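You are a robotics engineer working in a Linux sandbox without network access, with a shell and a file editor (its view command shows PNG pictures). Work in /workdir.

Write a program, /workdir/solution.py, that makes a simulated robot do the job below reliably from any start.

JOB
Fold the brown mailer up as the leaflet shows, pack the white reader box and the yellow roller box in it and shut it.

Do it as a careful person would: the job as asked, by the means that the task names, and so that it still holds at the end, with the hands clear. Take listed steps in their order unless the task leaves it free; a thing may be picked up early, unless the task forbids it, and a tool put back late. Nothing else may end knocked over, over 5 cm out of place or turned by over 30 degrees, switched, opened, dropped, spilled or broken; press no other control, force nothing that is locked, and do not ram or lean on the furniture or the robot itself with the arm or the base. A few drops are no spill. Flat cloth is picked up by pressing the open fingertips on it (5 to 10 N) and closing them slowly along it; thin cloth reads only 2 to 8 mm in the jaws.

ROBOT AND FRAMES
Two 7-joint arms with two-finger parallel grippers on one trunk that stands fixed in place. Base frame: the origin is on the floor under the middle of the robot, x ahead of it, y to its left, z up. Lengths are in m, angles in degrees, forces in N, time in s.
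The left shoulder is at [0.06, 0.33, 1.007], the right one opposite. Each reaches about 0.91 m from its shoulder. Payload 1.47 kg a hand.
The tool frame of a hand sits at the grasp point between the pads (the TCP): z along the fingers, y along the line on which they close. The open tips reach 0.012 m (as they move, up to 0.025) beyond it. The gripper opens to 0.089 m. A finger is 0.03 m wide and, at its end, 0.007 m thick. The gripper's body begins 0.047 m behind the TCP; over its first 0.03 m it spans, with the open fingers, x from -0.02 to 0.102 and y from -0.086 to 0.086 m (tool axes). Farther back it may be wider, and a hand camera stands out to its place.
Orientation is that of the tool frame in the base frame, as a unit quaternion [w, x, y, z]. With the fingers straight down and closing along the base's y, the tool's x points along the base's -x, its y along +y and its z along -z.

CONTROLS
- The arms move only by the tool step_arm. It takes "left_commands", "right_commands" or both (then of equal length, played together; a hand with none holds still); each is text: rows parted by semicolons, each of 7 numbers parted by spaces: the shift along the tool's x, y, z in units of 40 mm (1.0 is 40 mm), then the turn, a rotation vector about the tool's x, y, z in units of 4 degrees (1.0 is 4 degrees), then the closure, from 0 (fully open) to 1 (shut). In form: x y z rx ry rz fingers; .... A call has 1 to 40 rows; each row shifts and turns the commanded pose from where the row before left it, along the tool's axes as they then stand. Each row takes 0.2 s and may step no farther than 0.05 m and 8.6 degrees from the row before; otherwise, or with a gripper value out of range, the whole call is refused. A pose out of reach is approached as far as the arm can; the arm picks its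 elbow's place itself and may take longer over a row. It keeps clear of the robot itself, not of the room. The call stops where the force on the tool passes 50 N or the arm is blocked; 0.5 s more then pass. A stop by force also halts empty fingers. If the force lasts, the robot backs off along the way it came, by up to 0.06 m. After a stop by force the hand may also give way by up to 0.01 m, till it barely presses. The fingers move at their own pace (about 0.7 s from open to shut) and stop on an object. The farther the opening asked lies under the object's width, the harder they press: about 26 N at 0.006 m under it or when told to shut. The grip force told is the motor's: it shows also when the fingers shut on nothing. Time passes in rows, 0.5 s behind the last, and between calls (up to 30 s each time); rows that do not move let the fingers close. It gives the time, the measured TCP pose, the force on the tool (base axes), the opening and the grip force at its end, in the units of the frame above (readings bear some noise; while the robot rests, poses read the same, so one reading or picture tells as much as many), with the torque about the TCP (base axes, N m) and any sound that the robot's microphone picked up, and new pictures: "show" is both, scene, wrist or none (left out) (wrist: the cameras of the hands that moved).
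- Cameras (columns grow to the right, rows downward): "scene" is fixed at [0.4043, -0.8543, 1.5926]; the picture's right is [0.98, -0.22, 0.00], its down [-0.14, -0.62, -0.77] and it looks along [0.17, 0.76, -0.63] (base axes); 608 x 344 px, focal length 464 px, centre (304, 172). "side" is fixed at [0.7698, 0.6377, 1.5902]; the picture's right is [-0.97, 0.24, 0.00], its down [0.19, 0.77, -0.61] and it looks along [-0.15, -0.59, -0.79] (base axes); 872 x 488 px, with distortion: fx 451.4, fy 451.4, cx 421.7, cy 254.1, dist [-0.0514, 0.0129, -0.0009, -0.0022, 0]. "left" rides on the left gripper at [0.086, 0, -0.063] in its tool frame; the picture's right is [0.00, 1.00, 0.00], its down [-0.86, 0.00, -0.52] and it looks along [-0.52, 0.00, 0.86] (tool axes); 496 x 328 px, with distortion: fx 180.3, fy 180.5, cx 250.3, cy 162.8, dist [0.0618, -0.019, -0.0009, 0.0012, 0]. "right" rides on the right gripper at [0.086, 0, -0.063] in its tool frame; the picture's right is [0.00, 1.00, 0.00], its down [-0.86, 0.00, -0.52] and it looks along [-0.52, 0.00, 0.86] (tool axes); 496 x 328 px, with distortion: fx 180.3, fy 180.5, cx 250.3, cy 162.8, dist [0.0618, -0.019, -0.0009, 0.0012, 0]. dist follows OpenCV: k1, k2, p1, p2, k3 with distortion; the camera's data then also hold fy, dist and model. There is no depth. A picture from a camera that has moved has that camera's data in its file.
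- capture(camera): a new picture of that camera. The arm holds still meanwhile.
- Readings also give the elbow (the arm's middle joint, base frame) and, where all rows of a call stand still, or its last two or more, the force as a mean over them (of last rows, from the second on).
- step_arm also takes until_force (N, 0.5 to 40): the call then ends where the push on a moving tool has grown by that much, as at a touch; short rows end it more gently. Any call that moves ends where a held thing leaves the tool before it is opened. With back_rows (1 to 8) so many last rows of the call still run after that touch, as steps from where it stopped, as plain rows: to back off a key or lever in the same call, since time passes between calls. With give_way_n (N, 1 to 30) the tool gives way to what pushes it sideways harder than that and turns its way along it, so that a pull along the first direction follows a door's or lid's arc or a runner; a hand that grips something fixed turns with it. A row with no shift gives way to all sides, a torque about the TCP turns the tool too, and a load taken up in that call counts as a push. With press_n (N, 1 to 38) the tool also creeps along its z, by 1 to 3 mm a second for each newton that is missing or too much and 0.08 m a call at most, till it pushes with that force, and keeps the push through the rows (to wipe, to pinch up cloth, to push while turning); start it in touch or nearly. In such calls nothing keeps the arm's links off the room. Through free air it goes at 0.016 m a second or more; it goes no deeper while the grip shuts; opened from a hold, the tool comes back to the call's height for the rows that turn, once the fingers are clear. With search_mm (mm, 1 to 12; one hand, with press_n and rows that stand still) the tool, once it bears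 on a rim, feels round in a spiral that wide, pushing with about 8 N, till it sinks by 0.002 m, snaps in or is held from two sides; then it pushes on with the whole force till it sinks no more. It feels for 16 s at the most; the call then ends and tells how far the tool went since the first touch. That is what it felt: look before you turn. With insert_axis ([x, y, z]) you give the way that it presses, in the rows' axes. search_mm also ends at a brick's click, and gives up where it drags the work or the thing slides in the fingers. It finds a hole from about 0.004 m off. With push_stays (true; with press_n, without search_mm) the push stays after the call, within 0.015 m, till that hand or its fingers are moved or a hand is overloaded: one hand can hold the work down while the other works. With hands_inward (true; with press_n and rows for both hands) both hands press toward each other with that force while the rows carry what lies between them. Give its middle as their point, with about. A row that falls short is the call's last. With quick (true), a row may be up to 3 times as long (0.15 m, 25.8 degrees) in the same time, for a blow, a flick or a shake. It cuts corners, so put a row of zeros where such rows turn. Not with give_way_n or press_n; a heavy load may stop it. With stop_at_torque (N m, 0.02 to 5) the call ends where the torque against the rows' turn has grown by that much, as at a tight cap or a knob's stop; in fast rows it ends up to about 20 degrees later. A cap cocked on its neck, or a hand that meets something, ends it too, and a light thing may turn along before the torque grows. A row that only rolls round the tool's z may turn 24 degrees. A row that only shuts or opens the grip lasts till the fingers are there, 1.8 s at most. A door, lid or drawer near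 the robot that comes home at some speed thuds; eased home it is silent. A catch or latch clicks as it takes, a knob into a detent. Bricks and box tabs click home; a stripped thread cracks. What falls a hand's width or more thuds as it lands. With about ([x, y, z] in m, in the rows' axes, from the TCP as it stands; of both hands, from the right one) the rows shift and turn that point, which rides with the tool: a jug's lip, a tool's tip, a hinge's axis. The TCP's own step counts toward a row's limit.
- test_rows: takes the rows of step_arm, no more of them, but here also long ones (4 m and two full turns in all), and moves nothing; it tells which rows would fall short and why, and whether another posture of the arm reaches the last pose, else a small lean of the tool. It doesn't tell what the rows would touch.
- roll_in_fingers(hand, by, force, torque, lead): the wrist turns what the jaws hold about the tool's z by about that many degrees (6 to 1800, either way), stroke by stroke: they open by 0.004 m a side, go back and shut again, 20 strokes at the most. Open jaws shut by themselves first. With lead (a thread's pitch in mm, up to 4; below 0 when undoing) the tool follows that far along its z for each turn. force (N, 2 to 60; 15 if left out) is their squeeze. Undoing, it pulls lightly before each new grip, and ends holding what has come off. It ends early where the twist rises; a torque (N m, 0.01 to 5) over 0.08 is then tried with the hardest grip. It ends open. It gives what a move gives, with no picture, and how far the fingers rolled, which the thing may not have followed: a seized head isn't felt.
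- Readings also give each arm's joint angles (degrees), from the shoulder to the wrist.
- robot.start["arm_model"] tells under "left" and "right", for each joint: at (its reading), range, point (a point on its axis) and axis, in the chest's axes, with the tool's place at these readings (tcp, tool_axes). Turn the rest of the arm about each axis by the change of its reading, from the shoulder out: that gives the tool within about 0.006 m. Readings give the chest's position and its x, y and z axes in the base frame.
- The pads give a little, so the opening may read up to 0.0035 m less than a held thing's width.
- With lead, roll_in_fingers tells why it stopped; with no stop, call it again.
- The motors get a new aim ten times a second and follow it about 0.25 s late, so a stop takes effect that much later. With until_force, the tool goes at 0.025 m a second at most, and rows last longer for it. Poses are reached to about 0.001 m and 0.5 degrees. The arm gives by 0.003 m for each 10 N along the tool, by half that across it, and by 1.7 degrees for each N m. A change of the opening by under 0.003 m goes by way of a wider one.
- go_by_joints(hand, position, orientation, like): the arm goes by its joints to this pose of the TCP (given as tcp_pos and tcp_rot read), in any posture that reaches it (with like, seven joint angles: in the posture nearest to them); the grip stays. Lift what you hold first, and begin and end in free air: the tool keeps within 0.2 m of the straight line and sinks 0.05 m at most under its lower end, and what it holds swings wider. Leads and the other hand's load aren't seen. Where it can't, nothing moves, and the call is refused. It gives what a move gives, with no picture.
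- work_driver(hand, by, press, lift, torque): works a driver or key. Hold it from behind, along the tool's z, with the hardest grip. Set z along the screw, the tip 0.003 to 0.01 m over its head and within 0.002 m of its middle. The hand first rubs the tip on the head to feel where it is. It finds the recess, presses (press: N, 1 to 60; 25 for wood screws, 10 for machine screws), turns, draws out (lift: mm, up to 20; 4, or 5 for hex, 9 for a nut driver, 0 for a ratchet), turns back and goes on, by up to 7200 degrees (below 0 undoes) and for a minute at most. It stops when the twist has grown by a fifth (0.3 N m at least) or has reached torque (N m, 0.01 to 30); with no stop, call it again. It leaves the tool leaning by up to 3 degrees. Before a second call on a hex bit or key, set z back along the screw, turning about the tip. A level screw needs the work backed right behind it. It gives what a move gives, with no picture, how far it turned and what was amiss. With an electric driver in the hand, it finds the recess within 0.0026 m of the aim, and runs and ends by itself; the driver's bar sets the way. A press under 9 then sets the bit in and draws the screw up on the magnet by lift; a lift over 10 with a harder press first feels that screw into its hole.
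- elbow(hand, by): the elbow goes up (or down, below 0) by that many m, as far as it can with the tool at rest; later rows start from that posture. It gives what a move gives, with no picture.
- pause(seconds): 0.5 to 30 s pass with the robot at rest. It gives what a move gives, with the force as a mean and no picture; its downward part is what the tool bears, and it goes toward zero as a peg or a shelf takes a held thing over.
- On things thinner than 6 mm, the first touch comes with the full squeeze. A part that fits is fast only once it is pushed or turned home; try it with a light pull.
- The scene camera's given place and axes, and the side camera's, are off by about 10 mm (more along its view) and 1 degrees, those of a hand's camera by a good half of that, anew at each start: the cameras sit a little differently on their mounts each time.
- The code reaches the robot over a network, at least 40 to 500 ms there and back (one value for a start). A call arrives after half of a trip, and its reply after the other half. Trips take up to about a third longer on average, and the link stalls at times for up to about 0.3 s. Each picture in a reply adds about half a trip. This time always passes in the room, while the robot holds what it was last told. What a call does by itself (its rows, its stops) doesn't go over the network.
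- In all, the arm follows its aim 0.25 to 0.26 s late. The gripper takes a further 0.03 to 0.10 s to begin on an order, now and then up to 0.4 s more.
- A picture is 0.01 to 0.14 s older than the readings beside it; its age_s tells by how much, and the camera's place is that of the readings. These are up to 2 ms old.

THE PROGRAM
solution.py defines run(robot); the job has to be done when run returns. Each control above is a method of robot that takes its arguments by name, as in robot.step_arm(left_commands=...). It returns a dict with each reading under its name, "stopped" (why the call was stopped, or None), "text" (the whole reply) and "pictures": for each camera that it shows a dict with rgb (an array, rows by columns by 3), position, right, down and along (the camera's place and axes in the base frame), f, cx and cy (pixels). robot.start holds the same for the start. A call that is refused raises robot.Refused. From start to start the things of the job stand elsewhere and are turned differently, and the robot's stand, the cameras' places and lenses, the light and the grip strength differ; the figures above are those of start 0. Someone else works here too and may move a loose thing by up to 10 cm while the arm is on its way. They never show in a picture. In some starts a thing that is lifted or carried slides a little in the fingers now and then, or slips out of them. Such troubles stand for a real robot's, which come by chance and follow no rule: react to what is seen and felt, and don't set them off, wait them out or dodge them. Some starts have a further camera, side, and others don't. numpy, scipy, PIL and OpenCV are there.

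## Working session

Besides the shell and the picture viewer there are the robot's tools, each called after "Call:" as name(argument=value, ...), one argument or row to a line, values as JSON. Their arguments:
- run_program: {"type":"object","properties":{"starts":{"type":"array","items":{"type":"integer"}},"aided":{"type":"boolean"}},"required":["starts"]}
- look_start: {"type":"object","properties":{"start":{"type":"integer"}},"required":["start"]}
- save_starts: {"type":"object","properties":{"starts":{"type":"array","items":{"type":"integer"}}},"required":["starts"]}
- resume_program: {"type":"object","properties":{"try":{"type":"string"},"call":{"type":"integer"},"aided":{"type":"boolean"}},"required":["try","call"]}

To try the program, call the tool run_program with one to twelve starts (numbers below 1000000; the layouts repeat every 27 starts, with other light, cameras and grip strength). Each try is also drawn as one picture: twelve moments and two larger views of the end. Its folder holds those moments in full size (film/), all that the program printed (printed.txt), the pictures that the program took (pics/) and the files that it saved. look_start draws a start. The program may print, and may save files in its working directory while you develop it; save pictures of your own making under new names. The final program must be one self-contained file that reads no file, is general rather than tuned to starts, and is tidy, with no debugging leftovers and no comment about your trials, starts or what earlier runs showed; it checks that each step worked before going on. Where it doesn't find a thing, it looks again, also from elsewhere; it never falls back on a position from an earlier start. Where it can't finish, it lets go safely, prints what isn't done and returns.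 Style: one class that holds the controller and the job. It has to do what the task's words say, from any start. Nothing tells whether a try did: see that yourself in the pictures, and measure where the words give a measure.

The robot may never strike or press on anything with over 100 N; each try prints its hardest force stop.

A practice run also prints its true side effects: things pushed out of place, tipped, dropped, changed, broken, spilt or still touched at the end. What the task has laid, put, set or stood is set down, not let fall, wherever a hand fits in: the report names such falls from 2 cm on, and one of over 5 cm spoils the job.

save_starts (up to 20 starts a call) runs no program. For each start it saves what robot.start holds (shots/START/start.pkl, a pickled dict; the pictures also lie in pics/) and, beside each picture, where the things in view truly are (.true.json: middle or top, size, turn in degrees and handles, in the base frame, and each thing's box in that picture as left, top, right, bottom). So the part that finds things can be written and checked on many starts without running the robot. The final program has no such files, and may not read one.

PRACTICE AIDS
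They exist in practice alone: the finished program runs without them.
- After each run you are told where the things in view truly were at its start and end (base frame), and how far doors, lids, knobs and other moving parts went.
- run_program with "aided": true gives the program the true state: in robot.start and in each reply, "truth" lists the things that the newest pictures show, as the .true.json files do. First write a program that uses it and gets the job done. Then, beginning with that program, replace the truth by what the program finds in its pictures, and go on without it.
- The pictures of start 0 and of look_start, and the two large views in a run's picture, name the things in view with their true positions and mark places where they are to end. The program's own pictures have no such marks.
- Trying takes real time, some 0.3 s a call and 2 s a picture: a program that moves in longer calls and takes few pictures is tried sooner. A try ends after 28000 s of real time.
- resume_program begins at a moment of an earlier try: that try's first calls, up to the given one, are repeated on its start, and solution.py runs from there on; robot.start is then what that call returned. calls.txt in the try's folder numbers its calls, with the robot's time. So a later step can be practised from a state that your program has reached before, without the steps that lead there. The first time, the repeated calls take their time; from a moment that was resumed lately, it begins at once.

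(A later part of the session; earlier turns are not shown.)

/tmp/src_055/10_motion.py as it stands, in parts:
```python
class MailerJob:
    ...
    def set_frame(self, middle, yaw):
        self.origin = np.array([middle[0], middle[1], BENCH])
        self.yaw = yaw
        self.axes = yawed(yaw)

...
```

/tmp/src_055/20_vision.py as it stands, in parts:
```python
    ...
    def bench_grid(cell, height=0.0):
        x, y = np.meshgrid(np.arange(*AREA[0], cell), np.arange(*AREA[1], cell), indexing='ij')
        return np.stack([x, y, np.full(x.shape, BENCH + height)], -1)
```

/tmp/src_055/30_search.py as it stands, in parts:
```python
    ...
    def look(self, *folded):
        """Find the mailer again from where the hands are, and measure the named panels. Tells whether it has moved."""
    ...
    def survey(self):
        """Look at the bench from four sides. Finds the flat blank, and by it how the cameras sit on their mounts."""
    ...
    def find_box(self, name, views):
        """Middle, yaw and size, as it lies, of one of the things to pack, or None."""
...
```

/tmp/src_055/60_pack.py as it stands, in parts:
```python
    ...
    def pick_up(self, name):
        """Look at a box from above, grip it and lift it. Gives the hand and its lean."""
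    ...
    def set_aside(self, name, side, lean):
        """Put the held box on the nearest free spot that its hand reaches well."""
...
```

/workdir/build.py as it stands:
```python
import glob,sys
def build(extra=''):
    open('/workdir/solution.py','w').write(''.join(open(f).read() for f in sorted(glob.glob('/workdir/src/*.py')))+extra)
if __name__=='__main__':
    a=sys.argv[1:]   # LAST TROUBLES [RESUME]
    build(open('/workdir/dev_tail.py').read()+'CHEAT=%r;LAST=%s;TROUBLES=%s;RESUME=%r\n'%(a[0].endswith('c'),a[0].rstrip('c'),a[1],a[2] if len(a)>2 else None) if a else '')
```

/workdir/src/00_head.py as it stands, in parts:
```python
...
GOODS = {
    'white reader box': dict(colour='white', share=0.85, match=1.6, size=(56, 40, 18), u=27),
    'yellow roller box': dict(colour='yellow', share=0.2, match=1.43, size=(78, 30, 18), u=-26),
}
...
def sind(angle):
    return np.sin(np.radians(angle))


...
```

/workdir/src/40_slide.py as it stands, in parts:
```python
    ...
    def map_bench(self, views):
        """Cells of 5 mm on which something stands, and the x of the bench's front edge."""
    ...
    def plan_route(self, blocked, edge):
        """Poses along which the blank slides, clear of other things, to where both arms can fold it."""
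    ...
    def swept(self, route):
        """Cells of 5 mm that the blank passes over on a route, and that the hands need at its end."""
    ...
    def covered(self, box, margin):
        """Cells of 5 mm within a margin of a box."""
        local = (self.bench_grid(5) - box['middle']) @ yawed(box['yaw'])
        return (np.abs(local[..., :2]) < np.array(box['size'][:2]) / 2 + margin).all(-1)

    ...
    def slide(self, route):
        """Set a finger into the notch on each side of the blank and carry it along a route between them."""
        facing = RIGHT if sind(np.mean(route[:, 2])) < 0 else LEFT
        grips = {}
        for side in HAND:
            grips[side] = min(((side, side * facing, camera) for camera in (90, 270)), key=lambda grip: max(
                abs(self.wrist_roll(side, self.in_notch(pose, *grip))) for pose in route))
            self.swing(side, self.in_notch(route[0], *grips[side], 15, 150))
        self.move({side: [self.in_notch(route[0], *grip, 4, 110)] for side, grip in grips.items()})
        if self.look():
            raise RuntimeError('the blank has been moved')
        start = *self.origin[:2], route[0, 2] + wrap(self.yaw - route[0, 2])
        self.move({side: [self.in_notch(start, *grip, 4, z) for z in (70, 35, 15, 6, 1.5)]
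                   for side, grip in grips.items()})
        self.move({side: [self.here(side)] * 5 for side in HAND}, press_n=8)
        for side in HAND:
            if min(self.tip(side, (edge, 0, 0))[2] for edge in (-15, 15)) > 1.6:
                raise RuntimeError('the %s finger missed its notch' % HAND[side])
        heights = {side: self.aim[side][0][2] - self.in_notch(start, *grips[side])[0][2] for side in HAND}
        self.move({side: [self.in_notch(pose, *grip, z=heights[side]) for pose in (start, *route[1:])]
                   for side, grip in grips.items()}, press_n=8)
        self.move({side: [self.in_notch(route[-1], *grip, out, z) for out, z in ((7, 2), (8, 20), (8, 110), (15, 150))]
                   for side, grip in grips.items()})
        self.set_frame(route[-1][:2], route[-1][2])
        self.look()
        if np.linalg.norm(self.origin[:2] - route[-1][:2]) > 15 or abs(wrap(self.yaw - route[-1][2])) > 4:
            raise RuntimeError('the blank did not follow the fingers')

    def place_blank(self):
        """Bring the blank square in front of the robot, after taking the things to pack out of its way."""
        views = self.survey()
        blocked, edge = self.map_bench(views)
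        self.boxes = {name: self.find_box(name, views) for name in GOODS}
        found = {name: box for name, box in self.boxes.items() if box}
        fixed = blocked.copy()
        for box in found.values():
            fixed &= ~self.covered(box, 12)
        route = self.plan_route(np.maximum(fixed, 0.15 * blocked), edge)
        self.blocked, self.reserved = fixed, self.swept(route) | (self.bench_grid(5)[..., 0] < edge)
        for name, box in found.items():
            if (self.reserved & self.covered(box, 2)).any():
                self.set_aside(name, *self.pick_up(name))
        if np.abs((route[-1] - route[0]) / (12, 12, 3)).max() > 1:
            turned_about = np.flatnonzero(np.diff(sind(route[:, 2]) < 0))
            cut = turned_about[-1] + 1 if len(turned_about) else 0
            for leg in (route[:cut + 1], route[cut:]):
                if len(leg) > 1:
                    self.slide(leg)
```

View /workdir/runs/059_start5/pics/000_side.png

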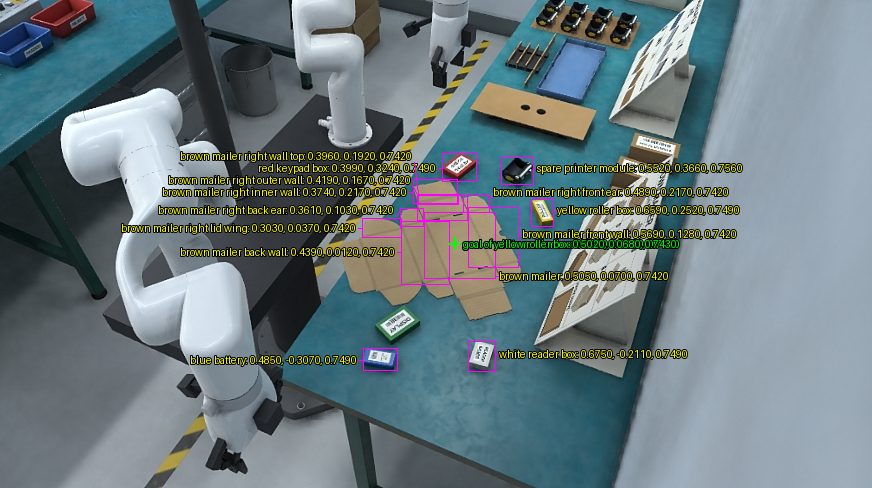

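```bash
cd /workdir && for r in 042 043 044; do echo $r; cat runs/${r}_start5/printed.txt | tail -4; grep -E "ROUTE|TROUB|!!|slide" runs/${r}_start5/log.txt | cut -c1-220 | head -20; done; ls runs/044_start5; ls *.py
```

```text
042
right joints allow a turn about the tool's z of: [60.0, -290.0]
chest position: [-0.0002, -0.0001, 1.0071]
chest axes: [[1.0, 0.0, 0.0], [0.0, 1.0, 0.0], [0.0, 0.0, 1.0]]
[{'name': 'brown mailer', 'centre': [0.505, 0.07, 0.742], 'size': [0.196, 0.113, 0.003], 'yaw': 132.0, 'tilt': 0, 'foot_top_z': [0.74, 0.743]}, {'name': 'white reader box', 'centre': [0.675, -0.211, 0.749], 'size': [0.056, 0.04, 0.018], 'yaw': -83.0, 'tilt': 0, 'foot_top_z': [0.74, 0.758]}, {'name': 'brown mailer inside', 'top': [0.502, 0.068, 0.743], 'size': [0.152, 0.086], 'yaw': 132.0}, {'name': 'yellow roller box', 'centre': [0.659, 0.252, 0.749], 'size': [0.078, 0.03, 0.018], 'yaw': 127.0, 'tilt': 0, 'foot_top_z': [0.74, 0.758]}, {'name': 'brown mailer left back ear', 'centre': [0.52, -0.076, 0.742], 'handles': [[0.536, -0.088, 0.742]], 'moves': 'turns', 'axis': [-0.75, -0.66, 0.0], 'pivot': [0.502, -0.059, 0.742], 'now': -0.0, 'shut_open': [90.0, 0.0]}, {'name': 'brown mailer left lid wing', 'centre': [0.448, -0.127, 0.742], 'handles': [[0.454, -0.15, 0.742]], 'moves': 'turns', 'axis': [-0.75, -0.66, 0.0], 'pivot': [0.435, -0.108, 0.742], 'now': -0.0, 'shut_open': [90.0, 0.0]}, {'name': 'brown mailer front wall', 'centre': [0.569, 0.128, 0.742], 'moves': 'turns', 'axis': [0.66, -0.75, 0.0], 'pivot': [0.547, 0.108, 0.742], 'now': -0.0, 'shut_open': [90.0, 0.0]}, {'name': 'green display box', 'centre': [0.48, -0.214, 0.749], 'size': [0.082, 0.056, 0.018], 'yaw': -115.0, 'tilt': 0, 'foot_top_z': [0.74, 0.758]}, {'name': 'brown mailer right outer wall', 'centre': [0.419,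 0.167, 0.742], 'moves': 'turns', 'axis': [0.75, 0.66, 0.0], 'pivot': [0.439, 0.144, 0.742], 'now': -0.0, 'shut_open': [90.0, 0.0]}, {'name': 'brown mailer right front ear', 'centre': [0.489, 0.217, 0.742], 'handles': [[0.473, 0.229, 0.742]], 'moves': 'turns', 'axis': [0.75, 0.66, 0.0], 'pivot': [0.507, 0.199, 0.742], 'now': -0.0, 'shut_open': [90.0, 0.0]}, {'name': 'brown mailer left outer wall', 'centre': [0.59, -0.026, 0.742], 'moves': 'turns', 'axis': [-0.75, -0.66, 0.0], 'pivot': [0.57, -0.003, 0.742], 'now': -0.0, 'shut_open': [90.0, 0.0]}, {'name': 'brown mailer left wall top', 'centre': [0.613, -0.052, 0.742], 'moves': 'turns', 'axis': [-0.75, -0.66, 0.0], 'pivot': [0.61, -0.049, 0.742], 'now': -0.0, 'shut_open': [90.0, 0.0]}, {'name': 'brown mailer back wall', 'centre': [0.439, 0.012, 0.742], 'moves': 'turns', 'axis': [-0.66, 0.75, 0.0], 'pivot': [0.462, 0.033, 0.742], 'now': -0.0, 'shut_open': [90.0, 0.0]}, {'name': 'brown mailer left inner wall', 'centre': [0.635, -0.076, 0.742], 'handles': [[0.65, -0.093, 0.742]], 'moves': 'turns', 'axis': [-0.75, -0.66, 0.0], 'pivot': [0.615, -0.054, 0.742], 'now': -0.0, 'shut_open': [90.0, 0.0]}, {'name': 'brown mailer right wall top', 'centre': [0.396, 0.192, 0.742], 'moves': 'turns', 'axis': [0.75, 0.66, 0.0], 'pivot': [0.399, 0.189, 0.742], 'now': -0.0, 'shut_open': [90.0, 0.0]}, {'name': 'brown mailer lid', 'centre': [0.376, -0.044, 0.742], 'moves': 'turns', 'axis': [-0.66, 0.75, 0.0], 'pivot': [0.417, -0.008, 0.742], 'now': 0.0, 'shut_open': [90.0, 0.0]}]
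043
Trying to place the blank: the mailer does not look as it should
Trying to place the blank: the mailer does not look as it should
quit at 104.1
  ROUTE 300.0 [505.5  69.8 131.7] [390.  10. 270.] 70
  31.6 slide:744 R [-159.1  134.8  159.9] 0 F[ 0.5 -0.7  0. ] L [ 28.  -29.5 189.7] 0 F[-0.1 -0.4  0.4] 
  34.7 slide:744 R [-159.   134.8  160. ] 0 F[ 0.4 -0.3 -0.1] L [159.  134.6 159.2] 0 F[-0.3 -0.5  0.9] 
  35.7 slide:745 R [-129.4  124.   110.4] 0 F[ 0.8 -0.9  1.1] L [128.5 122.9 111.3] 0 F[-0.1 -0.3  0.6] 
  LOOK slide:746 q0.94 err [-0.3  0.5] -0.1 at 505 69 131.9 tilt 0 
  37.9 slide:748 R [-127.4  122.1    1.5] 0 F[-0.5  0.3  0.1] L [129.7 123.6   1.2] 0 F[ 0.1  0.1 -0.6] 
  38.7 slide:751 R [-127.3  122.1    0.8] 0 F[-0.2  0.1  0. ] L [129.8 123.3   1.3] 0 F[ 0.3 -0.7 -0.5] 
  39.5 slide:751 R [-128.4  123.3    0.6] 0 F[-0.6 -0.1  0.2] L [129.7 123.3   1.3] 0 F[ 0.7 -0.2  0.2] 
  40.3 slide:751 R [-128.2  123.2    0.6] 0 F[ 0.1 -0.5  0. ] L [128.3 123.4   0.4] 0 F[-0.1 -0.6 -0.7] 
  46.1 slide:754 R [-100.   -19.2    3.1] 0 F[-1.1  5.   7.7] L [ 59.3 156.8   3. ] 0 F[2.2 0.  3.9] 
  48.2 slide:755 R [-136.8  -43.2  158.7] 0 F[-0.9 -0.4 -0.3] L [ 74.5 196.6 162. ] 0 F[-0.3 -0.2  0.1] 
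  LOOK slide:758 q0.18 err [ 38.1 -60.4] 48.5 at 466 130 180.5 tilt 0 
== TROUBLE RuntimeError('the mailer does not look as it should')
   !! right hand out of reach, approached as far as the arm can: row 7 (row 7: the arm would meet the other arm; short by 0.02 m and 0.0 degrees)
   !! left hand out of reach, approached as far as the arm can: row 4 (row 4: the arm would meet the other arm; short by 0.027 m and 0.0 degrees)
   !! left hand out of reach, approached as far as the arm can: row 1 (row 1: the arm would meet the other arm; short by 0.04 m and 0.0 degrees)
  ROUTE 300.0 [505.4  69.7 132. ] [390.  10. 270.] 69
  86.7 slide:744 R [-158.8  134.7  159.6] 0 F[ 0.4 -0.3  0.1] L [ 27.5 -31.5 191.5] 0 F[ 0.6 -0.4 -0.5] 
  89.8 slide:744 R [-158.8  134.6  159.8] 0 F[ 0.3  0.2 -0.4] L [159.1 134.6 160.1] 0 F[-0.1  0.8  0.1] 
  90.9 slide:745 R [-128.3  127.5  110.5] 0 F[-0.1 -0.1  1.1] L [130.1 124.7 111. ] 0 F[ 0.5 -0.5  0. ] 
044
Trying to place the blank: the yellow roller box has slipped from the fingers
Trying to place the blank: the blank did not follow the fingers
Trying to place the blank: the yellow roller box has slipped from the fingers
quit at 163.5
  ROUTE 300.0 [505.4  69.7 131.8] [460.  70. 266.] 60
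   !! stopped in row 3 (left hand): the held thing left the tool; the commanded pose is now the measured one
== TROUBLE RuntimeError('the yellow roller box has slipped from the fingers')
  ROUTE 300.0 [505.4  69.7 131.8] [390.  10. 270.] 70
  88.2 slide:749 R [-159.5  134.8  159.7] 0 F[0.7 0.  0.5] L [ 29.  -30.1 189.1] 0 F[-0.2 -0.1 -0.4] 
  91.3 slide:749 R [-159.4  134.6  159.7] 0 F[-0.2 -0.4 -0.5] L [158.9 135.4 160. ] 0 F[ 0.6 -0.4 -0.6] 
  92.4 slide:750 R [-126.   125.3  112.1] 0 F[-1.   0.7 -0.5] L [127.8 125.4 106.8] 0 F[-0.9  0.   0.4] 
  LOOK slide:751 q0.95 err [0.  0.3] -0.1 at 505 70 131.9 tilt 0 
  94.7 slide:754 R [-125.7  123.7    1.9] 0 F[-0.3 -0.2  0.4] L [129.1 124.4   0.1] 0 F[-0.1  0.2  0.3] 
  96.3 slide:756 R [-125.6  123.6   -0. ] 0 F[0.2 1.1 3.1] L [128.8 124.4  -0. ] 0 F[ 1.4 -0.8  3. ] 
 101.9 slide:761 R [-105.9  -26.8    3.2] 0 F[-1.1  2.2  3.6] L [ 51.7 149.5   3. ] 0 F[ 1.1 -1.1  2.3] 
 104.1 slide:763 R [-141.4  -47.6  161.5] 0 F[ 0.4 -0.3  0.3] L [ 68.6 190.9 161.1] 0 F[ 0.2 -0.7 -0.1] 
  LOOK slide:766 q0.97 err [-0.5  0.6] 0.3 at 491 136 157.3 tilt 0 
== TROUBLE RuntimeError('the blank did not follow the fingers')
  ROUTE 300.0 [491.4 136.5 157.4] [460.  70. 266.] 46
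   !! stopped in row 3 (left hand): the held thing left the tool; the commanded pose is now the measured one
== TROUBLE RuntimeError('the yellow roller box has slipped from the fingers')
calls.txt
film
film.png
log.txt
look_092.4.pkl
look_104.1.pkl
pics
printed.txt
route.pkl
solution.py
stage0.pkl
build.py
dev.py
dev_tail.py
ev.py
exp1.py
full.py
geo.py
handview.py
kin.py
layouts.py
lg.py
lk.py
m.py
m2.py
m3.py
mock.py
mont.py
off.py
old_steps.py
ov.py
solution.py
steps.py
steps_041.py
t1.py
util.pygrep: runs/042_start5/log.txt: No such file or directory
```

```bash
cd /workdir && python - <<'E'
exec(open('/tmp/ed1.py').read())
s=open('src/40_slide.py').read()
a=s.index("        self.set_frame(route[-1][:2], route[-1][2])")
s=s[:a]+'''        self.set_frame(route[-1][:2], route[-1][2])
        self.look()

    def place_blank(self):
        """Bring the blank square in front of the robot, after taking the things to pack out of its way."""
        views = self.survey()
        seen, edge = self.map_bench(views)
        self.boxes = {name: self.find_box(name, views) for name in GOODS}
        found = [name for name in GOODS if self.boxes[name]]
        self.blocked = seen.copy()
        for name in found:
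            self.blocked &= ~self.covered(self.boxes[name], 12)
        for _ in range(5):
            movable = np.any([self.blocked] + [self.covered(self.boxes[name], 2) for name in found], 0)
            route = self.plan_route(np.maximum(self.blocked, 0.15 * movable), edge)
            self.reserved = self.swept(route) | (self.bench_grid(5)[..., 0] < edge)
            for name in found:
                if (self.reserved & self.covered(self.boxes[name], 2)).any():
                    self.set_aside(name, *self.pick_up(name))
            if np.abs((route[-1] - route[0]) / (15, 15, 3.5)).max() < 1:
                return
            turned_about = np.flatnonzero(np.diff(sind(route[:, 2]) < 0))
            self.slide(route[:turned_about[-1] + 2] if len(turned_about) else route)
        raise RuntimeError('the blank does not follow the fingers')
'''
open('src/40_slide.py','w').write(s)
E
cat src/60_pack.py
```

```text
    # ---------------------------------------------------------------- packing

    @staticmethod
    def over_bench(point, camera, rise, width, lean, tilt=0):
        """Waypoint with the lowest corner of the open fingertips just over a point of the bench, plus a rise.

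        The point and the camera's bearing are in the robot's frame."""
        axes = yawed(camera) @ rotation((1, 0, 0), tilt) @ downward(0, lean, 0)
        height = max(2.5 + 15 * sind(abs(lean)) + (width / 2 + 4.6) * sind(abs(tilt)), 6.5) + rise
        closure = closure_for(width)
        return np.array([point[0], point[1], BENCH + height]) - axes[:, 2] * tip_reach(closure), axes, closure

    def clearance(self, waypoint):
        """How far a hand stays from the mailer and from other things, which are taken to be as tall as they are wide."""
        middles = waypoint[0] + HAND_SPHERES[:, :3] @ waypoint[1].T
        to_card = np.linalg.norm(middles[:, None] - self.rims(self.state())[0], axis=2).min(1)
        heights = 6 * ndimage.distance_transform_edt(self.blocked) + 20 * self.blocked
        cells = (middles[:, :2] - (AREA[0][0], AREA[1][0])) / 5
        over = middles[:, 2] - BENCH - ndimage.map_coordinates(heights, cells.T, order=1, mode='nearest')
        return (np.minimum(to_card, over) - HAND_SPHERES[:, 3]).min()

    def choose_grasp(self, box):
        """Hand, camera bearing, lean and tilt with which a box can be gripped across its width."""
        nearer = RIGHT if box['middle'][1] < self.origin[1] else LEFT
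        for side in (nearer, -nearer):
            for lean, tilt, skew in GRASPS:
                for camera in sorted((box['yaw'] + skew, box['yaw'] + skew + 180), key=cosd):
                    low, high = (self.over_bench(box['middle'], camera, rise, 50, lean, tilt) for rise in (0, 90))
                    if abs(self.wrist_roll(side, low)) < 168 and self.clearance(low) > 3 and all(
                            self.posture(side, (position + (position - self.shoulder(side)) / 60, axes))[1] < 1
                            for position, axes, _ in (low, high)):
                        return side, camera, lean, tilt
        raise RuntimeError('the box is out of reach')

    def swivel(self, side, start, end):
        """Waypoints from one to another, with the wrist rolling the way that its range allows."""
        bearings = [np.degrees(np.arctan2(axes[1, 0], axes[0, 0])) for _, axes, _ in (start, end)]
        roll = self.wrist_roll(side, end) - self.wrist_roll(side, start)
        turn = roll + wrap(bearings[1] - bearings[0] - roll)
        return [(start[0] + (end[0] - start[0]) * share,
                 yawed(turn * share) @ blend(start[1], yawed(-turn) @ end[1], share), end[2])
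                for share in np.linspace(0, 1, 2 + int(abs(turn) // 34))[1:]]

    def search_box(self, name):
        """Look for a box in the mailer and on both sides of it."""
        for side in HAND:
            self.ready(side, 0)
        for stations in (((110, -40, 0), (240, 120, 90)), ((350, -60, 0), (350, 150, 60))):
            views = []
            for u, v, camera in stations:
                self.move({side: [self.at((u, v, 270), downward(camera), side=side)] for side in HAND})
                views += self.shots(RIGHT, LEFT)
            self.boxes[name] = self.find_box(name, views)
            if self.boxes[name]:
                break
        for side in HAND:
            self.park(side, 260)
        if not self.boxes[name]:
            raise RuntimeError('the %s is not in sight' % name)

    def pick_up(self, name):
        """Look at a box from above, grip it and lift it. Gives the hand and its lean."""
        for _ in range(4):
            if not self.boxes[name]:
                self.search_box(name)
            expected = self.boxes[name]
            side, camera, lean, tilt = self.choose_grasp(expected)
            self.park(-side, 260)
            self.park(side, 280)
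            above = self.over_bench(expected['middle'], camera, 90, JAWS, lean, tilt)
            self.move({side: self.swivel(side, self.here(side), self.shifted(above, (0, 0, 70))) + [above]})
            box = self.boxes[name] = self.find_box(name, self.shots(side))
            if box and np.linalg.norm(box['middle'] - expected['middle']) < 20 > abs(wrap(box['yaw'] - expected['yaw'], 180)):
                camera += wrap(box['yaw'] - expected['yaw'], 180)
                width = box['size'][1]

                def around(rise, gap):
                    return self.over_bench(box['middle'], camera, rise, width + gap, lean, tilt)

                self.move({side: [around(rise, 18) for rise in (60, 40, box['size'][2] + 4)]})
                self.move({side: [around(0, 18)]}, until_force=8)
                if not self.reading['stopped']:
                    self.move({side: [around(0, gap) for gap in (8, 2, -8, -8)]})
                    self.move({side: [self.here(side, (0, 0, rise)) for rise in (5, 20, 42)]})
                    if abs(self.opening(side) - width) < 5:
                        return side, lean
                self.boxes[name] = None
                self.move({side: [self.here(side, closure=closure_for(width + 18))] * 2})
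            self.move({side: [self.here(side, (0, 0, 110))]})
        raise RuntimeError('the %s could not be picked up' % name)

    def carry(self, name, side, path):
        """Take the held box along waypoints, and make sure that it is still held."""
        self.move({side: [(position, axes, self.closure[side]) for position, axes, _ in path]})
        if abs(self.opening(side) - self.boxes[name]['size'][1]) > 4:
            self.boxes[name] = None
            raise RuntimeError('the %s has slipped from the fingers' % name)

    def set_down(self, name, side, point, camera, lean):
        """Lower the held box till it stands, let go of it and lift the hand."""
        width = self.boxes[name]['size'][1]
        self.carry(name, side, [self.over_bench(point, camera, rise, width, lean) for rise in (45, 25, 14)])
        self.move({side: [self.over_bench(point, camera, -2, width, lean)[:2] + (self.closure[side],)]}, until_force=4)
        self.move({side: [self.here(side, (0, 0, rise), closure_for(width + 10)) for rise in (0, 0, 1, 25, 60, 110)]})
        self.boxes[name] = dict(self.boxes[name], middle=np.array([*point[:2], BENCH + 9]), yaw=camera)

    def set_aside(self, name, side, lean):
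        """Put the held box on the nearest free spot that its hand reaches well."""
        grid, taken = self.bench_grid(5), self.blocked | self.reserved
        for other, box in self.boxes.items():
            if box and other != name:
                taken = taken | self.covered(box, 5)
        room = 5 * ndimage.distance_transform_edt(~taken)
        reach = np.linalg.norm((grid - self.shoulder(side))[..., :2], axis=-1)
        cost = (np.linalg.norm(grid - self.boxes[name]['middle'], axis=-1) + 30 * np.maximum(58 - room, 0)
                + 5 * np.maximum(np.abs(reach - 490) - 150, 0))
        spot = grid[np.unravel_index(cost.argmin(), cost.shape)]
        outward = spot - self.shoulder(side)
        camera = np.degrees(np.arctan2(outward[1], outward[0])) + np.clip(self.wrist_roll(side, self.here(side)), -150, 150)
        self.carry(name, side, self.swivel(side, self.here(side), self.over_bench(spot, camera, 45, 40, lean)))
        self.set_down(name, side, spot, camera, lean)

    def packed(self, name):
        box = self.boxes[name]
        return box is not None and (np.abs(self.axes.T @ (box['middle'] - self.origin))[:2] < (80, 45)).all()

    def pack(self, name):
        """Fetch a box, carry it round the raised lid and set it down in the mailer."""
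        if not self.boxes[name]:
            self.search_box(name)
        if self.packed(name):
            return
        side, lean = self.pick_up(name)
        if lean < 10:
            self.set_aside(name, side, lean)
            side, lean = self.pick_up(name)
        camera, u = self.yaw - 90, GOODS[name]['u']

        def over(point, rise, turn=0):
            return self.over_bench(self.origin + self.axes @ (*point, 0), camera - side * turn, rise, 40, lean)

        start_u, start_v, _ = self.tip(side)
        way = np.sign(start_u)
        path = [self.here(side, (way * max(310 - abs(start_u), 0) if start_v > -100 else 0, 0, 0))]
        path += self.swivel(side, path[0], over((way * 310, -40), 50, 35))
        self.carry(name, side, path + [over((way * 170, -20), 85, 20), over((u, -10), 85)])
        self.look()
        self.set_down(name, side, self.origin + self.axes @ (u, 3, 0), camera, lean)
        self.move({side: [self.at((u, 20, 190), downward(-90, 8, -90), 0)]})
        self.boxes[name] = self.find_box(name, self.shots(side))
        self.move({side: [self.station(side, -120, 260)]})
        if not self.packed(name):
            raise RuntimeError('the %s is not to be seen in the mailer' % name)
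```

```bash
cd /workdir && python build.py 99 2 && nproc
```

```text
2
```

Call:
run_program(
  starts=[27,34,36,47,53,31],
  aided=true,
)

```text
start 27: the program ran to its end; ended at 273 s after 138 calls; force stops 0; side effects: none; picture: runs/060_start27/film.png
truly, at the start (base frame, m): brown mailer middle [0.553, 0.097, 0.742], turned -75.0 degrees; white reader box middle [0.653, -0.307, 0.749], turned 39.0 degrees; brown mailer inside top [0.557, 0.098, 0.743], turned -75.0 degrees; yellow roller box middle [0.806, 0.377, 0.749], turned -85.0 degrees; brown mailer left inner wall middle [0.503, 0.287, 0.742], turned to -0.0 degrees (shut 90.0, open 0.0); brown mailer left wall top middle [0.511, 0.255, 0.742], turned to -0.0 degrees (shut 90.0, open 0.0); red keypad box middle [0.518, 0.384, 0.749], turned -108.0 degrees; brown mailer left front ear middle [0.439, 0.192, 0.742], turned to -0.0 degrees (shut 90.0, open 0.0); brown mailer left outer wall middle [0.52, 0.222, 0.742], turned to 0.0 degrees (shut 90.0, open 0.0); green display box middle [0.471, -0.212, 0.749], turned -115.0 degrees; brown mailer right front ear middle [0.5, -0.04, 0.742], turned to -0.0 degrees (shut 90.0, open 0.0); brown mailer left back ear middle [0.605, 0.235, 0.742], turned to -0.0 degrees (shut 90.0, open 0.0); brown mailer front wall middle [0.469, 0.075, 0.742], turned to -0.0 degrees (shut 90.0, open 0.0); spare printer module middle [0.634, 0.415, 0.756], turned -105.0 degrees; brown mailer right wall top middle [0.594, -0.06, 0.742], turned to -0.0 degrees (shut 90.0, open 0.0); brown mailer right outer wall middle [0.586, -0.027, 0.742], turned to 0.0 degrees (shut 90.0, open 0.0)
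truly, at the end (base frame, m): brown mailer middle [0.505, 0.084, 0.761], turned -81.0 degrees; white reader box middle [0.653, -0.307, 0.749], turned 39.0 degrees; brown mailer inside top [0.51, 0.085, 0.761], turned -81.0 degrees; yellow roller box middle [0.806, 0.377, 0.749], turned -85.0 degrees; brown mailer right front ear middle [0.471, -0.043, 0.809], turned to -6.6 degrees (shut 90.0, open 0.0); brown mailer left front ear middle [0.432, 0.193, 0.809], turned to -6.6 degrees (shut 90.0, open 0.0); brown mailer left inner wall middle [0.473, 0.277, 0.761], turned to 0.1 degrees (shut 90.0, open 0.0); brown mailer left wall top middle [0.479, 0.245, 0.761], turned to -0.1 degrees (shut 90.0, open 0.0); brown mailer left outer wall middle [0.484, 0.211, 0.761], turned to -0.0 degrees (shut 90.0, open 0.0); brown mailer right inner wall middle [0.537, -0.11, 0.761], turned to -0.0 degrees (shut 90.0, open 0.0); brown mailer right wall top middle [0.532, -0.077, 0.761], turned to -0.0 degrees (shut 90.0, open 0.0); brown mailer right outer wall middle [0.526, -0.043, 0.761], turned to 0.0 degrees (shut 90.0, open 0.0); red keypad box middle [0.518, 0.384, 0.749], turned -108.0 degrees; green display box middle [0.471, -0.212, 0.749], turned -115.0 degrees; brown mailer left back ear middle [0.567, 0.216, 0.742], turned to 0.3 degrees (shut 90.0, open 0.0); brown mailer front wall middle [0.455, 0.076, 0.81], turned to 73.8 degrees (shut 90.0, open 0.0)
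truly, parts that move: brown mailer left inner wall turns from 90 (shut) to 0 (open) degrees: -0 at the start, -0.2 to 0.1 on the way, 0.1 at the end; brown mailer left wall top turns from 90 (shut) to 0 (open) degrees: -0 at the start, -0.4 to -0 on the way, -0.1 at the end; brown mailer left front ear turns from 90 (shut) to 0 (open) degrees: -0 at the start, -18.5 to -0 on the way, -6.6 at the end; brown mailer left outer wall turns from 90 (shut) to 0 (open) degrees: 0 at the start, -0.1 to 0.4 on the way, -0 at the end; brown mailer right front ear turns from 90 (shut) to 0 (open) degrees: -0 at the start, -18.5 to -0 on the way, -6.6 at the end; brown mailer left back ear turns from 90 (shut) to 0 (open) degrees: -0 at the start, -0 to 0.3 on the way, 0.3 at the end; brown mailer front wall turns from 90 (shut) to 0 (open) degrees: -0 at the start, -0 to 144 on the way, 73.8 at the end; brown mailer right wall top turns from 90 (shut) to 0 (open) degrees: -0 at the start, -0 to -0 on the way, -0 at the end
Trying to fold up the back wall: the back wall stands at only -0 degrees
Trying to fold up the back wall: the back wall stands at only -1 degrees
Trying to fold up the back wall: the back wall stands at only -1 degrees
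quit at 271.4

start 34: the program ran to its end; ended at 531 s after 269 calls; force stops 3, the hardest at 54 N; side effects: spares front is still touched; spares right inner is still touched; picture: runs/060_start34/film.png
truly, at the start (base frame, m): brown mailer middle [0.493, -0.002, 0.741], turned -129.0 degrees; white reader box middle [0.644, -0.285, 0.749], turned 55.0 degrees; brown mailer inside top [0.496, -0.005, 0.743], turned -129.0 degrees; yellow roller box middle [0.726, 0.296, 0.749], turned 117.0 degrees; brown mailer right inner wall middle [0.369, -0.154, 0.741], turned to 0.0 degrees (shut 90.0, open 0.0); brown mailer right wall top middle [0.39, -0.128, 0.741], turned to 0.0 degrees (shut 90.0, open 0.0); brown mailer right back ear middle [0.483, -0.15, 0.741], turned to 0.0 degrees (shut 90.0, open 0.0); brown mailer right outer wall middle [0.411, -0.102, 0.741], turned to -0.0 degrees (shut 90.0, open 0.0); brown mailer right lid wing middle [0.557, -0.197, 0.741], turned to 0.0 degrees (shut 90.0, open 0.0); brown mailer right front ear middle [0.351, -0.041, 0.741], turned to -0.0 degrees (shut 90.0, open 0.0); green display box middle [0.488, -0.354, 0.749], turned -81.0 degrees; cover sheet middle [0.56, 0.57, 0.776], turned 0.0 degrees; brown mailer back wall middle [0.561, -0.058, 0.741], turned to -0.0 degrees (shut 90.0, open 0.0); brown mailer lid middle [0.627, -0.112, 0.741], turned to -0.0 degrees (shut 90.0, open 0.0); sheet rest middle [0.56, 0.57, 0.757], turned 0.0 degrees; blue battery middle [0.584, -0.369, 0.749], turned -113.0 degrees
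truly, at the end (base frame, m): brown mailer middle [0.505, -0.015, 0.741], turned -92.0 degrees; white reader box middle [0.644, -0.285, 0.749], turned 55.0 degrees; brown mailer inside top [0.509, -0.015, 0.743], turned -92.0 degrees; yellow roller box middle [0.726, 0.296, 0.749], turned 117.0 degrees; brown mailer right inner wall middle [0.501, -0.151, 0.787], turned to -5.0 degrees (shut 90.0, open 0.0); brown mailer front wall middle [0.449, -0.013, 0.772], turned to 89.9 degrees (shut 90.0, open 0.0); brown mailer left front ear middle [0.477, 0.083, 0.771], turned to 85.0 degrees (shut 90.0, open 0.0); brown mailer right wall top middle [0.5, -0.17, 0.76], turned to 113.8 degrees (shut 90.0, open 0.0); brown mailer right back ear middle [0.547, -0.12, 0.777], turned to 69.1 degrees (shut 90.0, open 0.0); brown mailer right front ear middle [0.47, -0.114, 0.771], turned to 78.4 degrees (shut 90.0, open 0.0); brown mailer right outer wall middle [0.501, -0.143, 0.749], turned to 14.7 degrees (shut 90.0, open 0.0); brown mailer left outer wall middle [0.509, 0.108, 0.76], turned to 37.0 degrees (shut 90.0, open 0.0); brown mailer right lid wing middle [0.6, -0.128, 0.85], turned to 0.2 degrees (shut 90.0, open 0.0); brown mailer left back ear middle [0.553, 0.085, 0.777], turned to 75.7 degrees (shut 90.0, open 0.0); brown mailer left wall top middle [0.51, 0.135, 0.78], turned to 1.2 degrees (shut 90.0, open 0.0); brown mailer back wall middle [0.573, -0.017, 0.77], turned to 68.7 degrees (shut 90.0, open 0.0)
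truly, parts that move: brown mailer right inner wall turns from 90 (shut) to 0 (open) degrees: 0 at the start, -5 to 112.1 on the way, -5 at the end; brown mailer right wall top turns from 90 (shut) to 0 (open) degrees: 0 at the start, 0 to 114.1 on the way, 113.8 at the end; brown mailer right back ear turns from 90 (shut) to 0 (open) degrees: 0 at the start, -4.8 to 149.6 on the way, 69.1 at the end; brown mailer right outer wall turns from 90 (shut) to 0 (open) degrees: -0 at the start, -0 to 90.7 on the way, 14.7 at the end; brown mailer right lid wing turns from 90 (shut) to 0 (open) degrees: 0 at the start, -0.1 to 0.3 on the way, 0.2 at the end; brown mailer right front ear turns from 90 (shut) to 0 (open) degrees: -0 at the start, -13.6 to 145.6 on the way, 78.4 at the end; brown mailer back wall turns from 90 (shut) to 0 (open) degrees: -0 at the start, -0.1 to 139.7 on the way, 68.7 at the end; brown mailer lid turns from 90 (shut) to 0 (open) degrees: -0 at the start, -0 to 1.9 on the way, 0.1 at the end
Trying to place the blank: the arm was stopped: stopped in row 11 (right hand): the force on the tool passed its limit at 50 N (the readings are from after the stop); the commanded pose is now the measured one
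Trying to roll in the right wall: the arm was stopped: stopped in row 4 (right hand): the force on the tool passed its limit at 54 N (the readings are from after the stop); the commanded pose is now the measured one
Trying to roll in the right wall: the arm was stopped: stopped in row 7 (right hand): the force on the tool passed its limit at 51 N (the readings are from after the stop); the commanded pose is now the measured one
quit at 530.6

start 36: the program ran to its end; ended at 598 s after 327 calls; force stops 0; side effects: none; picture: runs/060_start36/film.png
truly, at the start (base frame, m): brown mailer middle [0.462, -0.068, 0.741], turned -61.0 degrees; white reader box middle [0.686, -0.3, 0.749], turned 10.0 degrees; brown mailer inside top [0.466, -0.066, 0.743], turned -61.0 degrees; yellow roller box middle [0.681, 0.27, 0.749], turned 75.0 degrees; spare printer module middle [0.598, 0.222, 0.756], turned -60.0 degrees; red keypad box middle [0.494, 0.186, 0.749], turned -80.0 degrees; brown mailer left lid wing middle [0.561, 0.111, 0.741], turned to 0.0 degrees (shut 90.0, open 0.0); brown mailer right inner wall middle [0.557, -0.24, 0.741], turned to 0.0 degrees (shut 90.0, open 0.0); brown mailer right wall top middle [0.541, -0.211, 0.741], turned to 0.0 degrees (shut 90.0, open 0.0); green display box middle [0.454, -0.321, 0.749], turned -90.0 degrees; brown mailer left back ear middle [0.48, 0.078, 0.741], turned to 0.0 degrees (shut 90.0, open 0.0); brown mailer right outer wall middle [0.525, -0.181, 0.741], turned to -0.0 degrees (shut 90.0, open 0.0); brown mailer right front ear middle [0.445, -0.215, 0.741], turned to -0.0 degrees (shut 90.0, open 0.0); blue battery middle [0.529, -0.416, 0.749], turned -113.0 degrees; brown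 mailer lid middle [0.613, 0.015, 0.741], turned to -0.0 degrees (shut 90.0, open 0.0); brown mailer right back ear middle [0.595, -0.132, 0.741], turned to 0.0 degrees (shut 90.0, open 0.0)
truly, at the end (base frame, m): brown mailer middle [0.411, -0.054, 0.741], turned -89.0 degrees; white reader box middle [0.416, -0.083, 0.752], turned -179.0 degrees; brown mailer inside top [0.415, -0.054, 0.743], turned -89.0 degrees; yellow roller box middle [0.414, -0.028, 0.752], turned 1.0 degrees; brown mailer right wall top middle [0.413, -0.149, 0.803], turned to 82.3 degrees (shut 90.0, open 0.0); brown mailer left wall top middle [0.409, 0.041, 0.803], turned to 82.6 degrees (shut 90.0, open 0.0); brown mailer right outer wall middle [0.413, -0.153, 0.772], turned to 89.6 degrees (shut 90.0, open 0.0); brown mailer right front ear middle [0.381, -0.15, 0.771], turned to 89.5 degrees (shut 90.0, open 0.0); brown mailer right lid wing middle [0.414, -0.142, 0.778], turned to 89.0 degrees (shut 90.0, open 0.0); brown mailer right inner wall middle [0.413, -0.146, 0.773], turned to 97.0 degrees (shut 90.0, open 0.0); brown mailer left outer wall middle [0.409, 0.044, 0.772], turned to 89.6 degrees (shut 90.0, open 0.0); brown mailer left lid wing middle [0.41, 0.033, 0.778], turned to 89.0 degrees (shut 90.0, open 0.0); brown mailer left front ear middle [0.377, 0.04, 0.771], turned to 89.5 degrees (shut 90.0, open 0.0); brown mailer left inner wall middle [0.409, 0.037, 0.773], turned to 96.7 degrees (shut 90.0, open 0.0); brown mailer right back ear middle [0.444, -0.149, 0.77], turned to 89.5 degrees (shut 90.0, open 0.0); brown mailer left back ear middle [0.44, 0.042, 0.77], turned to 89.5 degrees (shut 90.0, open 0.0)
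truly, parts that move: brown mailer left lid wing turns from 90 (shut) to 0 (open) degrees: 0 at the start, 0 to 155.5 on the way, 89 at the end; brown mailer right inner wall turns from 90 (shut) to 0 (open) degrees: 0 at the start, 0 to 109.9 on the way, 97 at the end; brown mailer right wall top turns from 90 (shut) to 0 (open) degrees: 0 at the start, 0 to 99.1 on the way, 82.3 at the end; brown mailer left back ear turns from 90 (shut) to 0 (open) degrees: 0 at the start, -4.3 to 148.5 on the way, 89.5 at the end; brown mailer right outer wall turns from 90 (shut) to 0 (open) degrees: -0 at the start, -0 to 90.7 on the way, 89.6 at the end; brown mailer right front ear turns from 90 (shut) to 0 (open) degrees: -0 at the start, -17.3 to 147.6 on the way, 89.5 at the end; brown mailer lid turns from 90 (shut) to 0 (open) degrees: -0 at the start, -4.7 to 91.2 on the way, 91.1 at the end; brown mailer right back ear turns from 90 (shut) to 0 (open) degrees: 0 at the start, -4.1 to 148.5 on the way, 89.5 at the end
The mailer is folded, packed and shut.

start 47: the program ran to its end; ended at 772 s after 411 calls; force stops 2, the hardest at 59 N; side effects: none; picture: runs/060_start47/film.png
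truly, at the start (base frame, m): brown mailer middle [0.485, -0.08, 0.742], turned -26.0 degrees; white reader box middle [0.587, -0.321, 0.749], turned 26.0 degrees; brown mailer inside top [0.487, -0.077, 0.743], turned -26.0 degrees; yellow roller box middle [0.63, 0.359, 0.749], turned -174.0 degrees; blue battery middle [0.483, -0.271, 0.749], turned -122.0 degrees; green display box middle [0.364, -0.255, 0.749], turned -103.0 degrees; brown mailer front wall middle [0.447, -0.158, 0.742], turned to -0.0 degrees (shut 90.0, open 0.0); brown mailer right front ear middle [0.555, -0.21, 0.742], turned to -0.0 degrees (shut 90.0, open 0.0); brown mailer left front ear middle [0.34, -0.104, 0.742], turned to -0.0 degrees (shut 90.0, open 0.0); brown mailer left back ear middle [0.415, 0.05, 0.742], turned to -0.0 degrees (shut 90.0, open 0.0); brown mailer right outer wall middle [0.601, -0.137, 0.742], turned to 0.0 degrees (shut 90.0, open 0.0); brown mailer left lid wing middle [0.463, 0.123, 0.742], turned to -0.0 degrees (shut 90.0, open 0.0); brown mailer right wall top middle [0.631, -0.152, 0.742], turned to -0.0 degrees (shut 90.0, open 0.0); brown mailer left wall top middle [0.339, -0.008, 0.742], turned to -0.0 degrees (shut 90.0, open 0.0); brown mailer left inner wall middle [0.309, 0.007, 0.742], turned to -0.0 degrees (shut 90.0, open 0.0); brown mailer left outer wall middle [0.369, -0.023, 0.742], turned to 0.0 degrees (shut 90.0, open 0.0)
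truly, at the end (base frame, m): brown mailer middle [0.408, 0.022, 0.741], turned -90.0 degrees; white reader box middle [0.412, -0.005, 0.752], turned 0.0 degrees; brown mailer inside top [0.412, 0.022, 0.743], turned -90.0 degrees; yellow roller box middle [0.409, 0.049, 0.752], turned 0.0 degrees; brown mailer right wall top middle [0.409, -0.073, 0.803], turned to 82.3 degrees (shut 90.0, open 0.0); brown mailer left wall top middle [0.407, 0.117, 0.803], turned to 81.9 degrees (shut 90.0, open 0.0); brown mailer right outer wall middle [0.409, -0.077, 0.772], turned to 89.6 degrees (shut 90.0, open 0.0); brown mailer right lid wing middle [0.409, -0.066, 0.778], turned to 89.0 degrees (shut 90.0, open 0.0); brown mailer right front ear middle [0.377, -0.073, 0.771], turned to 89.5 degrees (shut 90.0, open 0.0); brown mailer right inner wall middle [0.408, -0.07, 0.773], turned to 97.0 degrees (shut 90.0, open 0.0); brown mailer left outer wall middle [0.407, 0.12, 0.772], turned to 89.6 degrees (shut 90.0, open 0.0); brown mailer left lid wing middle [0.408, 0.109, 0.778], turned to 89.0 degrees (shut 90.0, open 0.0); brown mailer left front ear middle [0.375, 0.117, 0.771], turned to 89.5 degrees (shut 90.0, open 0.0); brown mailer left inner wall middle [0.407, 0.113, 0.773], turned to 97.4 degrees (shut 90.0, open 0.0); brown mailer right back ear middle [0.439, -0.073, 0.77], turned to 89.5 degrees (shut 90.0, open 0.0); green display box middle [0.364, -0.255, 0.749], turned -103.0 degrees
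truly, parts that move: brown mailer front wall turns from 90 (shut) to 0 (open) degrees: -0 at the start, -0 to 143.6 on the way, 89.1 at the end; brown mailer right front ear turns from 90 (shut) to 0 (open) degrees: -0 at the start, -16.9 to 146.5 on the way, 89.5 at the end; brown mailer left front ear turns from 90 (shut) to 0 (open) degrees: -0 at the start, -16.9 to 147.4 on the way, 89.5 at the end; brown mailer left back ear turns from 90 (shut) to 0 (open) degrees: -0 at the start, -5.2 to 146.3 on the way, 89.5 at the end; brown mailer right outer wall turns from 90 (shut) to 0 (open) degrees: 0 at the start, 0 to 90.5 on the way, 89.6 at the end; brown mailer left lid wing turns from 90 (shut) to 0 (open) degrees: -0 at the start, -0 to 157 on the way, 89 at the end; brown mailer right wall top turns from 90 (shut) to 0 (open) degrees: -0 at the start, -0 to 99.1 on the way, 82.3 at the end; brown mailer left wall top turns from 90 (shut) to 0 (open) degrees: -0 at the start, -0.1 to 98.9 on the way, 81.9 at the end
Trying to place the blank: the arm was stopped: stopped in row 29 (left hand): the force on the tool passed its limit at 50 N (the readings are from after the stop); the commanded pose is now the measured one
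Trying to roll in the right wall: the arm was stopped: stopped in row 5 (right hand): the force on the tool passed its limit at 59 N (the readings are from after the stop); the commanded pose is now the measured one
The mailer is folded, packed and shut.

start 53: the program ran to its end; ended at 229 s after 128 calls; force stops 0; side effects: none; picture: runs/060_start53/film.png
truly, at the start (base frame, m): brown mailer middle [0.578, 0.095, 0.741], turned -93.0 degrees; white reader box middle [0.742, -0.184, 0.749], turned 39.0 degrees; brown mailer inside top [0.582, 0.095, 0.743], turned -93.0 degrees; yellow roller box middle [0.778, 0.443, 0.749], turned 89.0 degrees
truly, at the end (base frame, m): brown mailer middle [0.529, 0.073, 0.762], turned -84.0 degrees; white reader box middle [0.742, -0.184, 0.749], turned 39.0 degrees; brown mailer inside top [0.533, 0.074, 0.762], turned -84.0 degrees; yellow roller box middle [0.778, 0.443, 0.749], turned 89.0 degrees; brown mailer left front ear middle [0.464, 0.187, 0.811], turned to -2.2 degrees (shut 90.0, open 0.0); brown mailer right front ear middle [0.488, -0.051, 0.811], turned to -2.2 degrees (shut 90.0, open 0.0); brown mailer left inner wall middle [0.509, 0.268, 0.762], turned to 0.1 degrees (shut 90.0, open 0.0); brown mailer left wall top middle [0.512, 0.235, 0.762], turned to -0.1 degrees (shut 90.0, open 0.0); brown mailer left outer wall middle [0.516, 0.202, 0.762], turned to 0.0 degrees (shut 90.0, open 0.0); brown mailer right inner wall middle [0.549, -0.122, 0.762], turned to -0.0 degrees (shut 90.0, open 0.0); brown mailer right wall top middle [0.545, -0.089, 0.762], turned to -0.0 degrees (shut 90.0, open 0.0); brown mailer right outer wall middle [0.542, -0.055, 0.762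], turned to 0.0 degrees (shut 90.0, open 0.0); brown mailer front wall middle [0.477, 0.068, 0.812], turned to 70.9 degrees (shut 90.0, open 0.0); brown mailer left back ear middle [0.598, 0.201, 0.742], turned to 0.3 degrees (shut 90.0, open 0.0); green display box middle [0.649, -0.171, 0.749], turned -113.0 degrees; brown mailer right back ear middle [0.623, -0.038, 0.742], turned to 0.1 degrees (shut 90.0, open 0.0)
truly, parts that move: brown mailer right inner wall turns from 90 (shut) to 0 (open) degrees: 0 at the start, 0 to 0 on the way, -0 at the end; brown mailer right wall top turns from 90 (shut) to 0 (open) degrees: 0 at the start, 0 to 0 on the way, -0 at the end; brown mailer right front ear turns from 90 (shut) to 0 (open) degrees: -0 at the start, -13 to 0.1 on the way, -2.2 at the end; brown mailer right outer wall turns from 90 (shut) to 0 (open) degrees: -0 at the start, -0 to 0.1 on the way, 0 at the end; brown mailer right back ear turns from 90 (shut) to 0 (open) degrees: 0 at the start, -0.1 to 0.1 on the way, 0.1 at the end; brown mailer front wall turns from 90 (shut) to 0 (open) degrees: 0 at the start, -0.3 to 142 on the way, 70.9 at the end; brown mailer right lid wing turns from 90 (shut) to 0 (open) degrees: 0 at the start, 0 to 0.2 on the way, 0.1 at the end; brown mailer left front ear turns from 90 (shut) to 0 (open) degrees: -0 at the start, -13 to -0 on the way, -2.2 at the end
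Trying to fold up the back wall: the back wall stands at only -0 degrees
Trying to fold up the back wall: the back wall stands at only -1 degrees
Trying to fold up the back wall: the back wall stands at only -1 degrees
quit at 228.5

start 31: the program ran to its end; ended at 518 s after 277 calls; force stops 2, the hardest at 55 N; side effects: spares is still touched; spares right front ear is still touched; spares left front ear is still touched; spares left back ear is still touched; spares left side is still touched; picture: runs/060_start31/film.png
truly, at the start (base frame, m): brown mailer middle [0.514, 0.111, 0.741], turned -93.0 degrees; white reader box middle [0.703, -0.194, 0.749], turned 62.0 degrees; brown mailer inside top [0.518, 0.11, 0.743], turned -93.0 degrees; yellow roller box middle [0.736, 0.317, 0.749], turned 137.0 degrees; brown mailer left inner wall middle [0.524, 0.307, 0.741], turned to 0.0 degrees (shut 90.0, open 0.0); brown mailer right inner wall middle [0.504, -0.085, 0.741], turned to 0.0 degrees (shut 90.0, open 0.0); brown mailer left wall top middle [0.522, 0.273, 0.741], turned to 0.0 degrees (shut 90.0, open 0.0); red keypad box middle [0.503, 0.412, 0.749], turned -91.0 degrees; green display box middle [0.405, -0.256, 0.749], turned -71.0 degrees; brown mailer left front ear middle [0.435, 0.235, 0.741], turned to -0.0 degrees (shut 90.0, open 0.0); brown mailer left outer wall middle [0.521, 0.24, 0.741], turned to -0.0 degrees (shut 90.0, open 0.0); brown mailer right wall top middle [0.505, -0.052, 0.741], turned to 0.0 degrees (shut 90.0, open 0.0); spare printer module middle [0.597, 0.385, 0.756], turned -112.0 degrees; blue battery middle [0.538, -0.269, 0.749], turned -64.0 degrees; brown mailer right front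 ear middle [0.422, -0.005, 0.741], turned to -0.0 degrees (shut 90.0, open 0.0); brown mailer right outer wall middle [0.507, -0.018, 0.741], turned to -0.0 degrees (shut 90.0, open 0.0)
truly, at the end (base frame, m): brown mailer middle [0.502, 0.032, 0.742], turned -91.0 degrees; white reader box middle [0.703, -0.194, 0.749], turned 62.0 degrees; yellow roller box middle [0.736, 0.317, 0.749], turned 137.0 degrees; brown mailer right front ear middle [0.469, -0.062, 0.771], turned to 90.2 degrees (shut 90.0, open 0.0); brown mailer left front ear middle [0.473, 0.127, 0.77], turned to 90.8 degrees (shut 90.0, open 0.0); brown mailer left back ear middle [0.536, 0.126, 0.771], turned to 90.7 degrees (shut 90.0, open 0.0); brown mailer left outer wall middle [0.505, 0.159, 0.752], turned to 19.6 degrees (shut 90.0, open 0.0); brown mailer right outer wall middle [0.499, -0.095, 0.753], turned to 20.0 degrees (shut 90.0, open 0.0); brown mailer right back ear middle [0.532, -0.068, 0.772], turned to 79.4 degrees (shut 90.0, open 0.0); brown mailer left wall top middle [0.506, 0.191, 0.763], turned to 0.9 degrees (shut 90.0, open 0.0); brown mailer right inner wall middle [0.498, -0.123, 0.801], turned to 0.4 degrees (shut 90.0, open 0.0); brown mailer right wall top middle [0.498, -0.123, 0.767], turned to 70.4 degrees (shut 90.0, open 0.0); brown mailer left inner wall middle [0.507, 0.222, 0.775], turned to 0.9 degrees (shut 90.0, open 0.0); brown mailer front wall middle [0.446, 0.034, 0.772], turned to 91.0 degrees (shut 90.0, open 0.0); brown mailer left lid wing middle [0.562, 0.141, 0.858], turned to 0.6 degrees (shut 90.0, open 0.0); brown mailer back wall middle [0.559, 0.031, 0.773], turned to 89.3 degrees (shut 90.0, open 0.0)
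truly, parts that move: brown mailer left inner wall turns from 90 (shut) to 0 (open) degrees: 0 at the start, 0 to 7.4 on the way, 0.9 at the end; brown mailer right inner wall turns from 90 (shut) to 0 (open) degrees: 0 at the start, -30.2 to 111.3 on the way, 0.4 at the end; brown mailer left wall top turns from 90 (shut) to 0 (open) degrees: 0 at the start, -0.2 to 8.4 on the way, 0.9 at the end; brown mailer left front ear turns from 90 (shut) to 0 (open) degrees: -0 at the start, -15.2 to 147.7 on the way, 90.8 at the end; brown mailer left outer wall turns from 90 (shut) to 0 (open) degrees: -0 at the start, -0 to 90.5 on the way, 19.6 at the end; brown mailer right wall top turns from 90 (shut) to 0 (open) degrees: 0 at the start, 0 to 150 on the way, 70.4 at the end; brown mailer right front ear turns from 90 (shut) to 0 (open) degrees: -0 at the start, -15.2 to 145.2 on the way, 90.2 at the end; brown mailer right outer wall turns from 90 (shut) to 0 (open) degrees: -0 at the start, -0 to 90.6 on the way, 20 at the end
Trying to roll in the right wall: the arm was stopped: stopped in row 4 (right hand): the force on the tool passed its limit at 55 N (the readings are from after the stop); the commanded pose is now the measured one
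Trying to roll in the right wall: the arm was stopped: stopped in row 1 (right hand): the force on the tool passed its limit at 55 N (the readings are from after the stop); the commanded pose is now the measured one
Trying to roll in the right wall: the right wall is not rolled in
quit at 518.1
```

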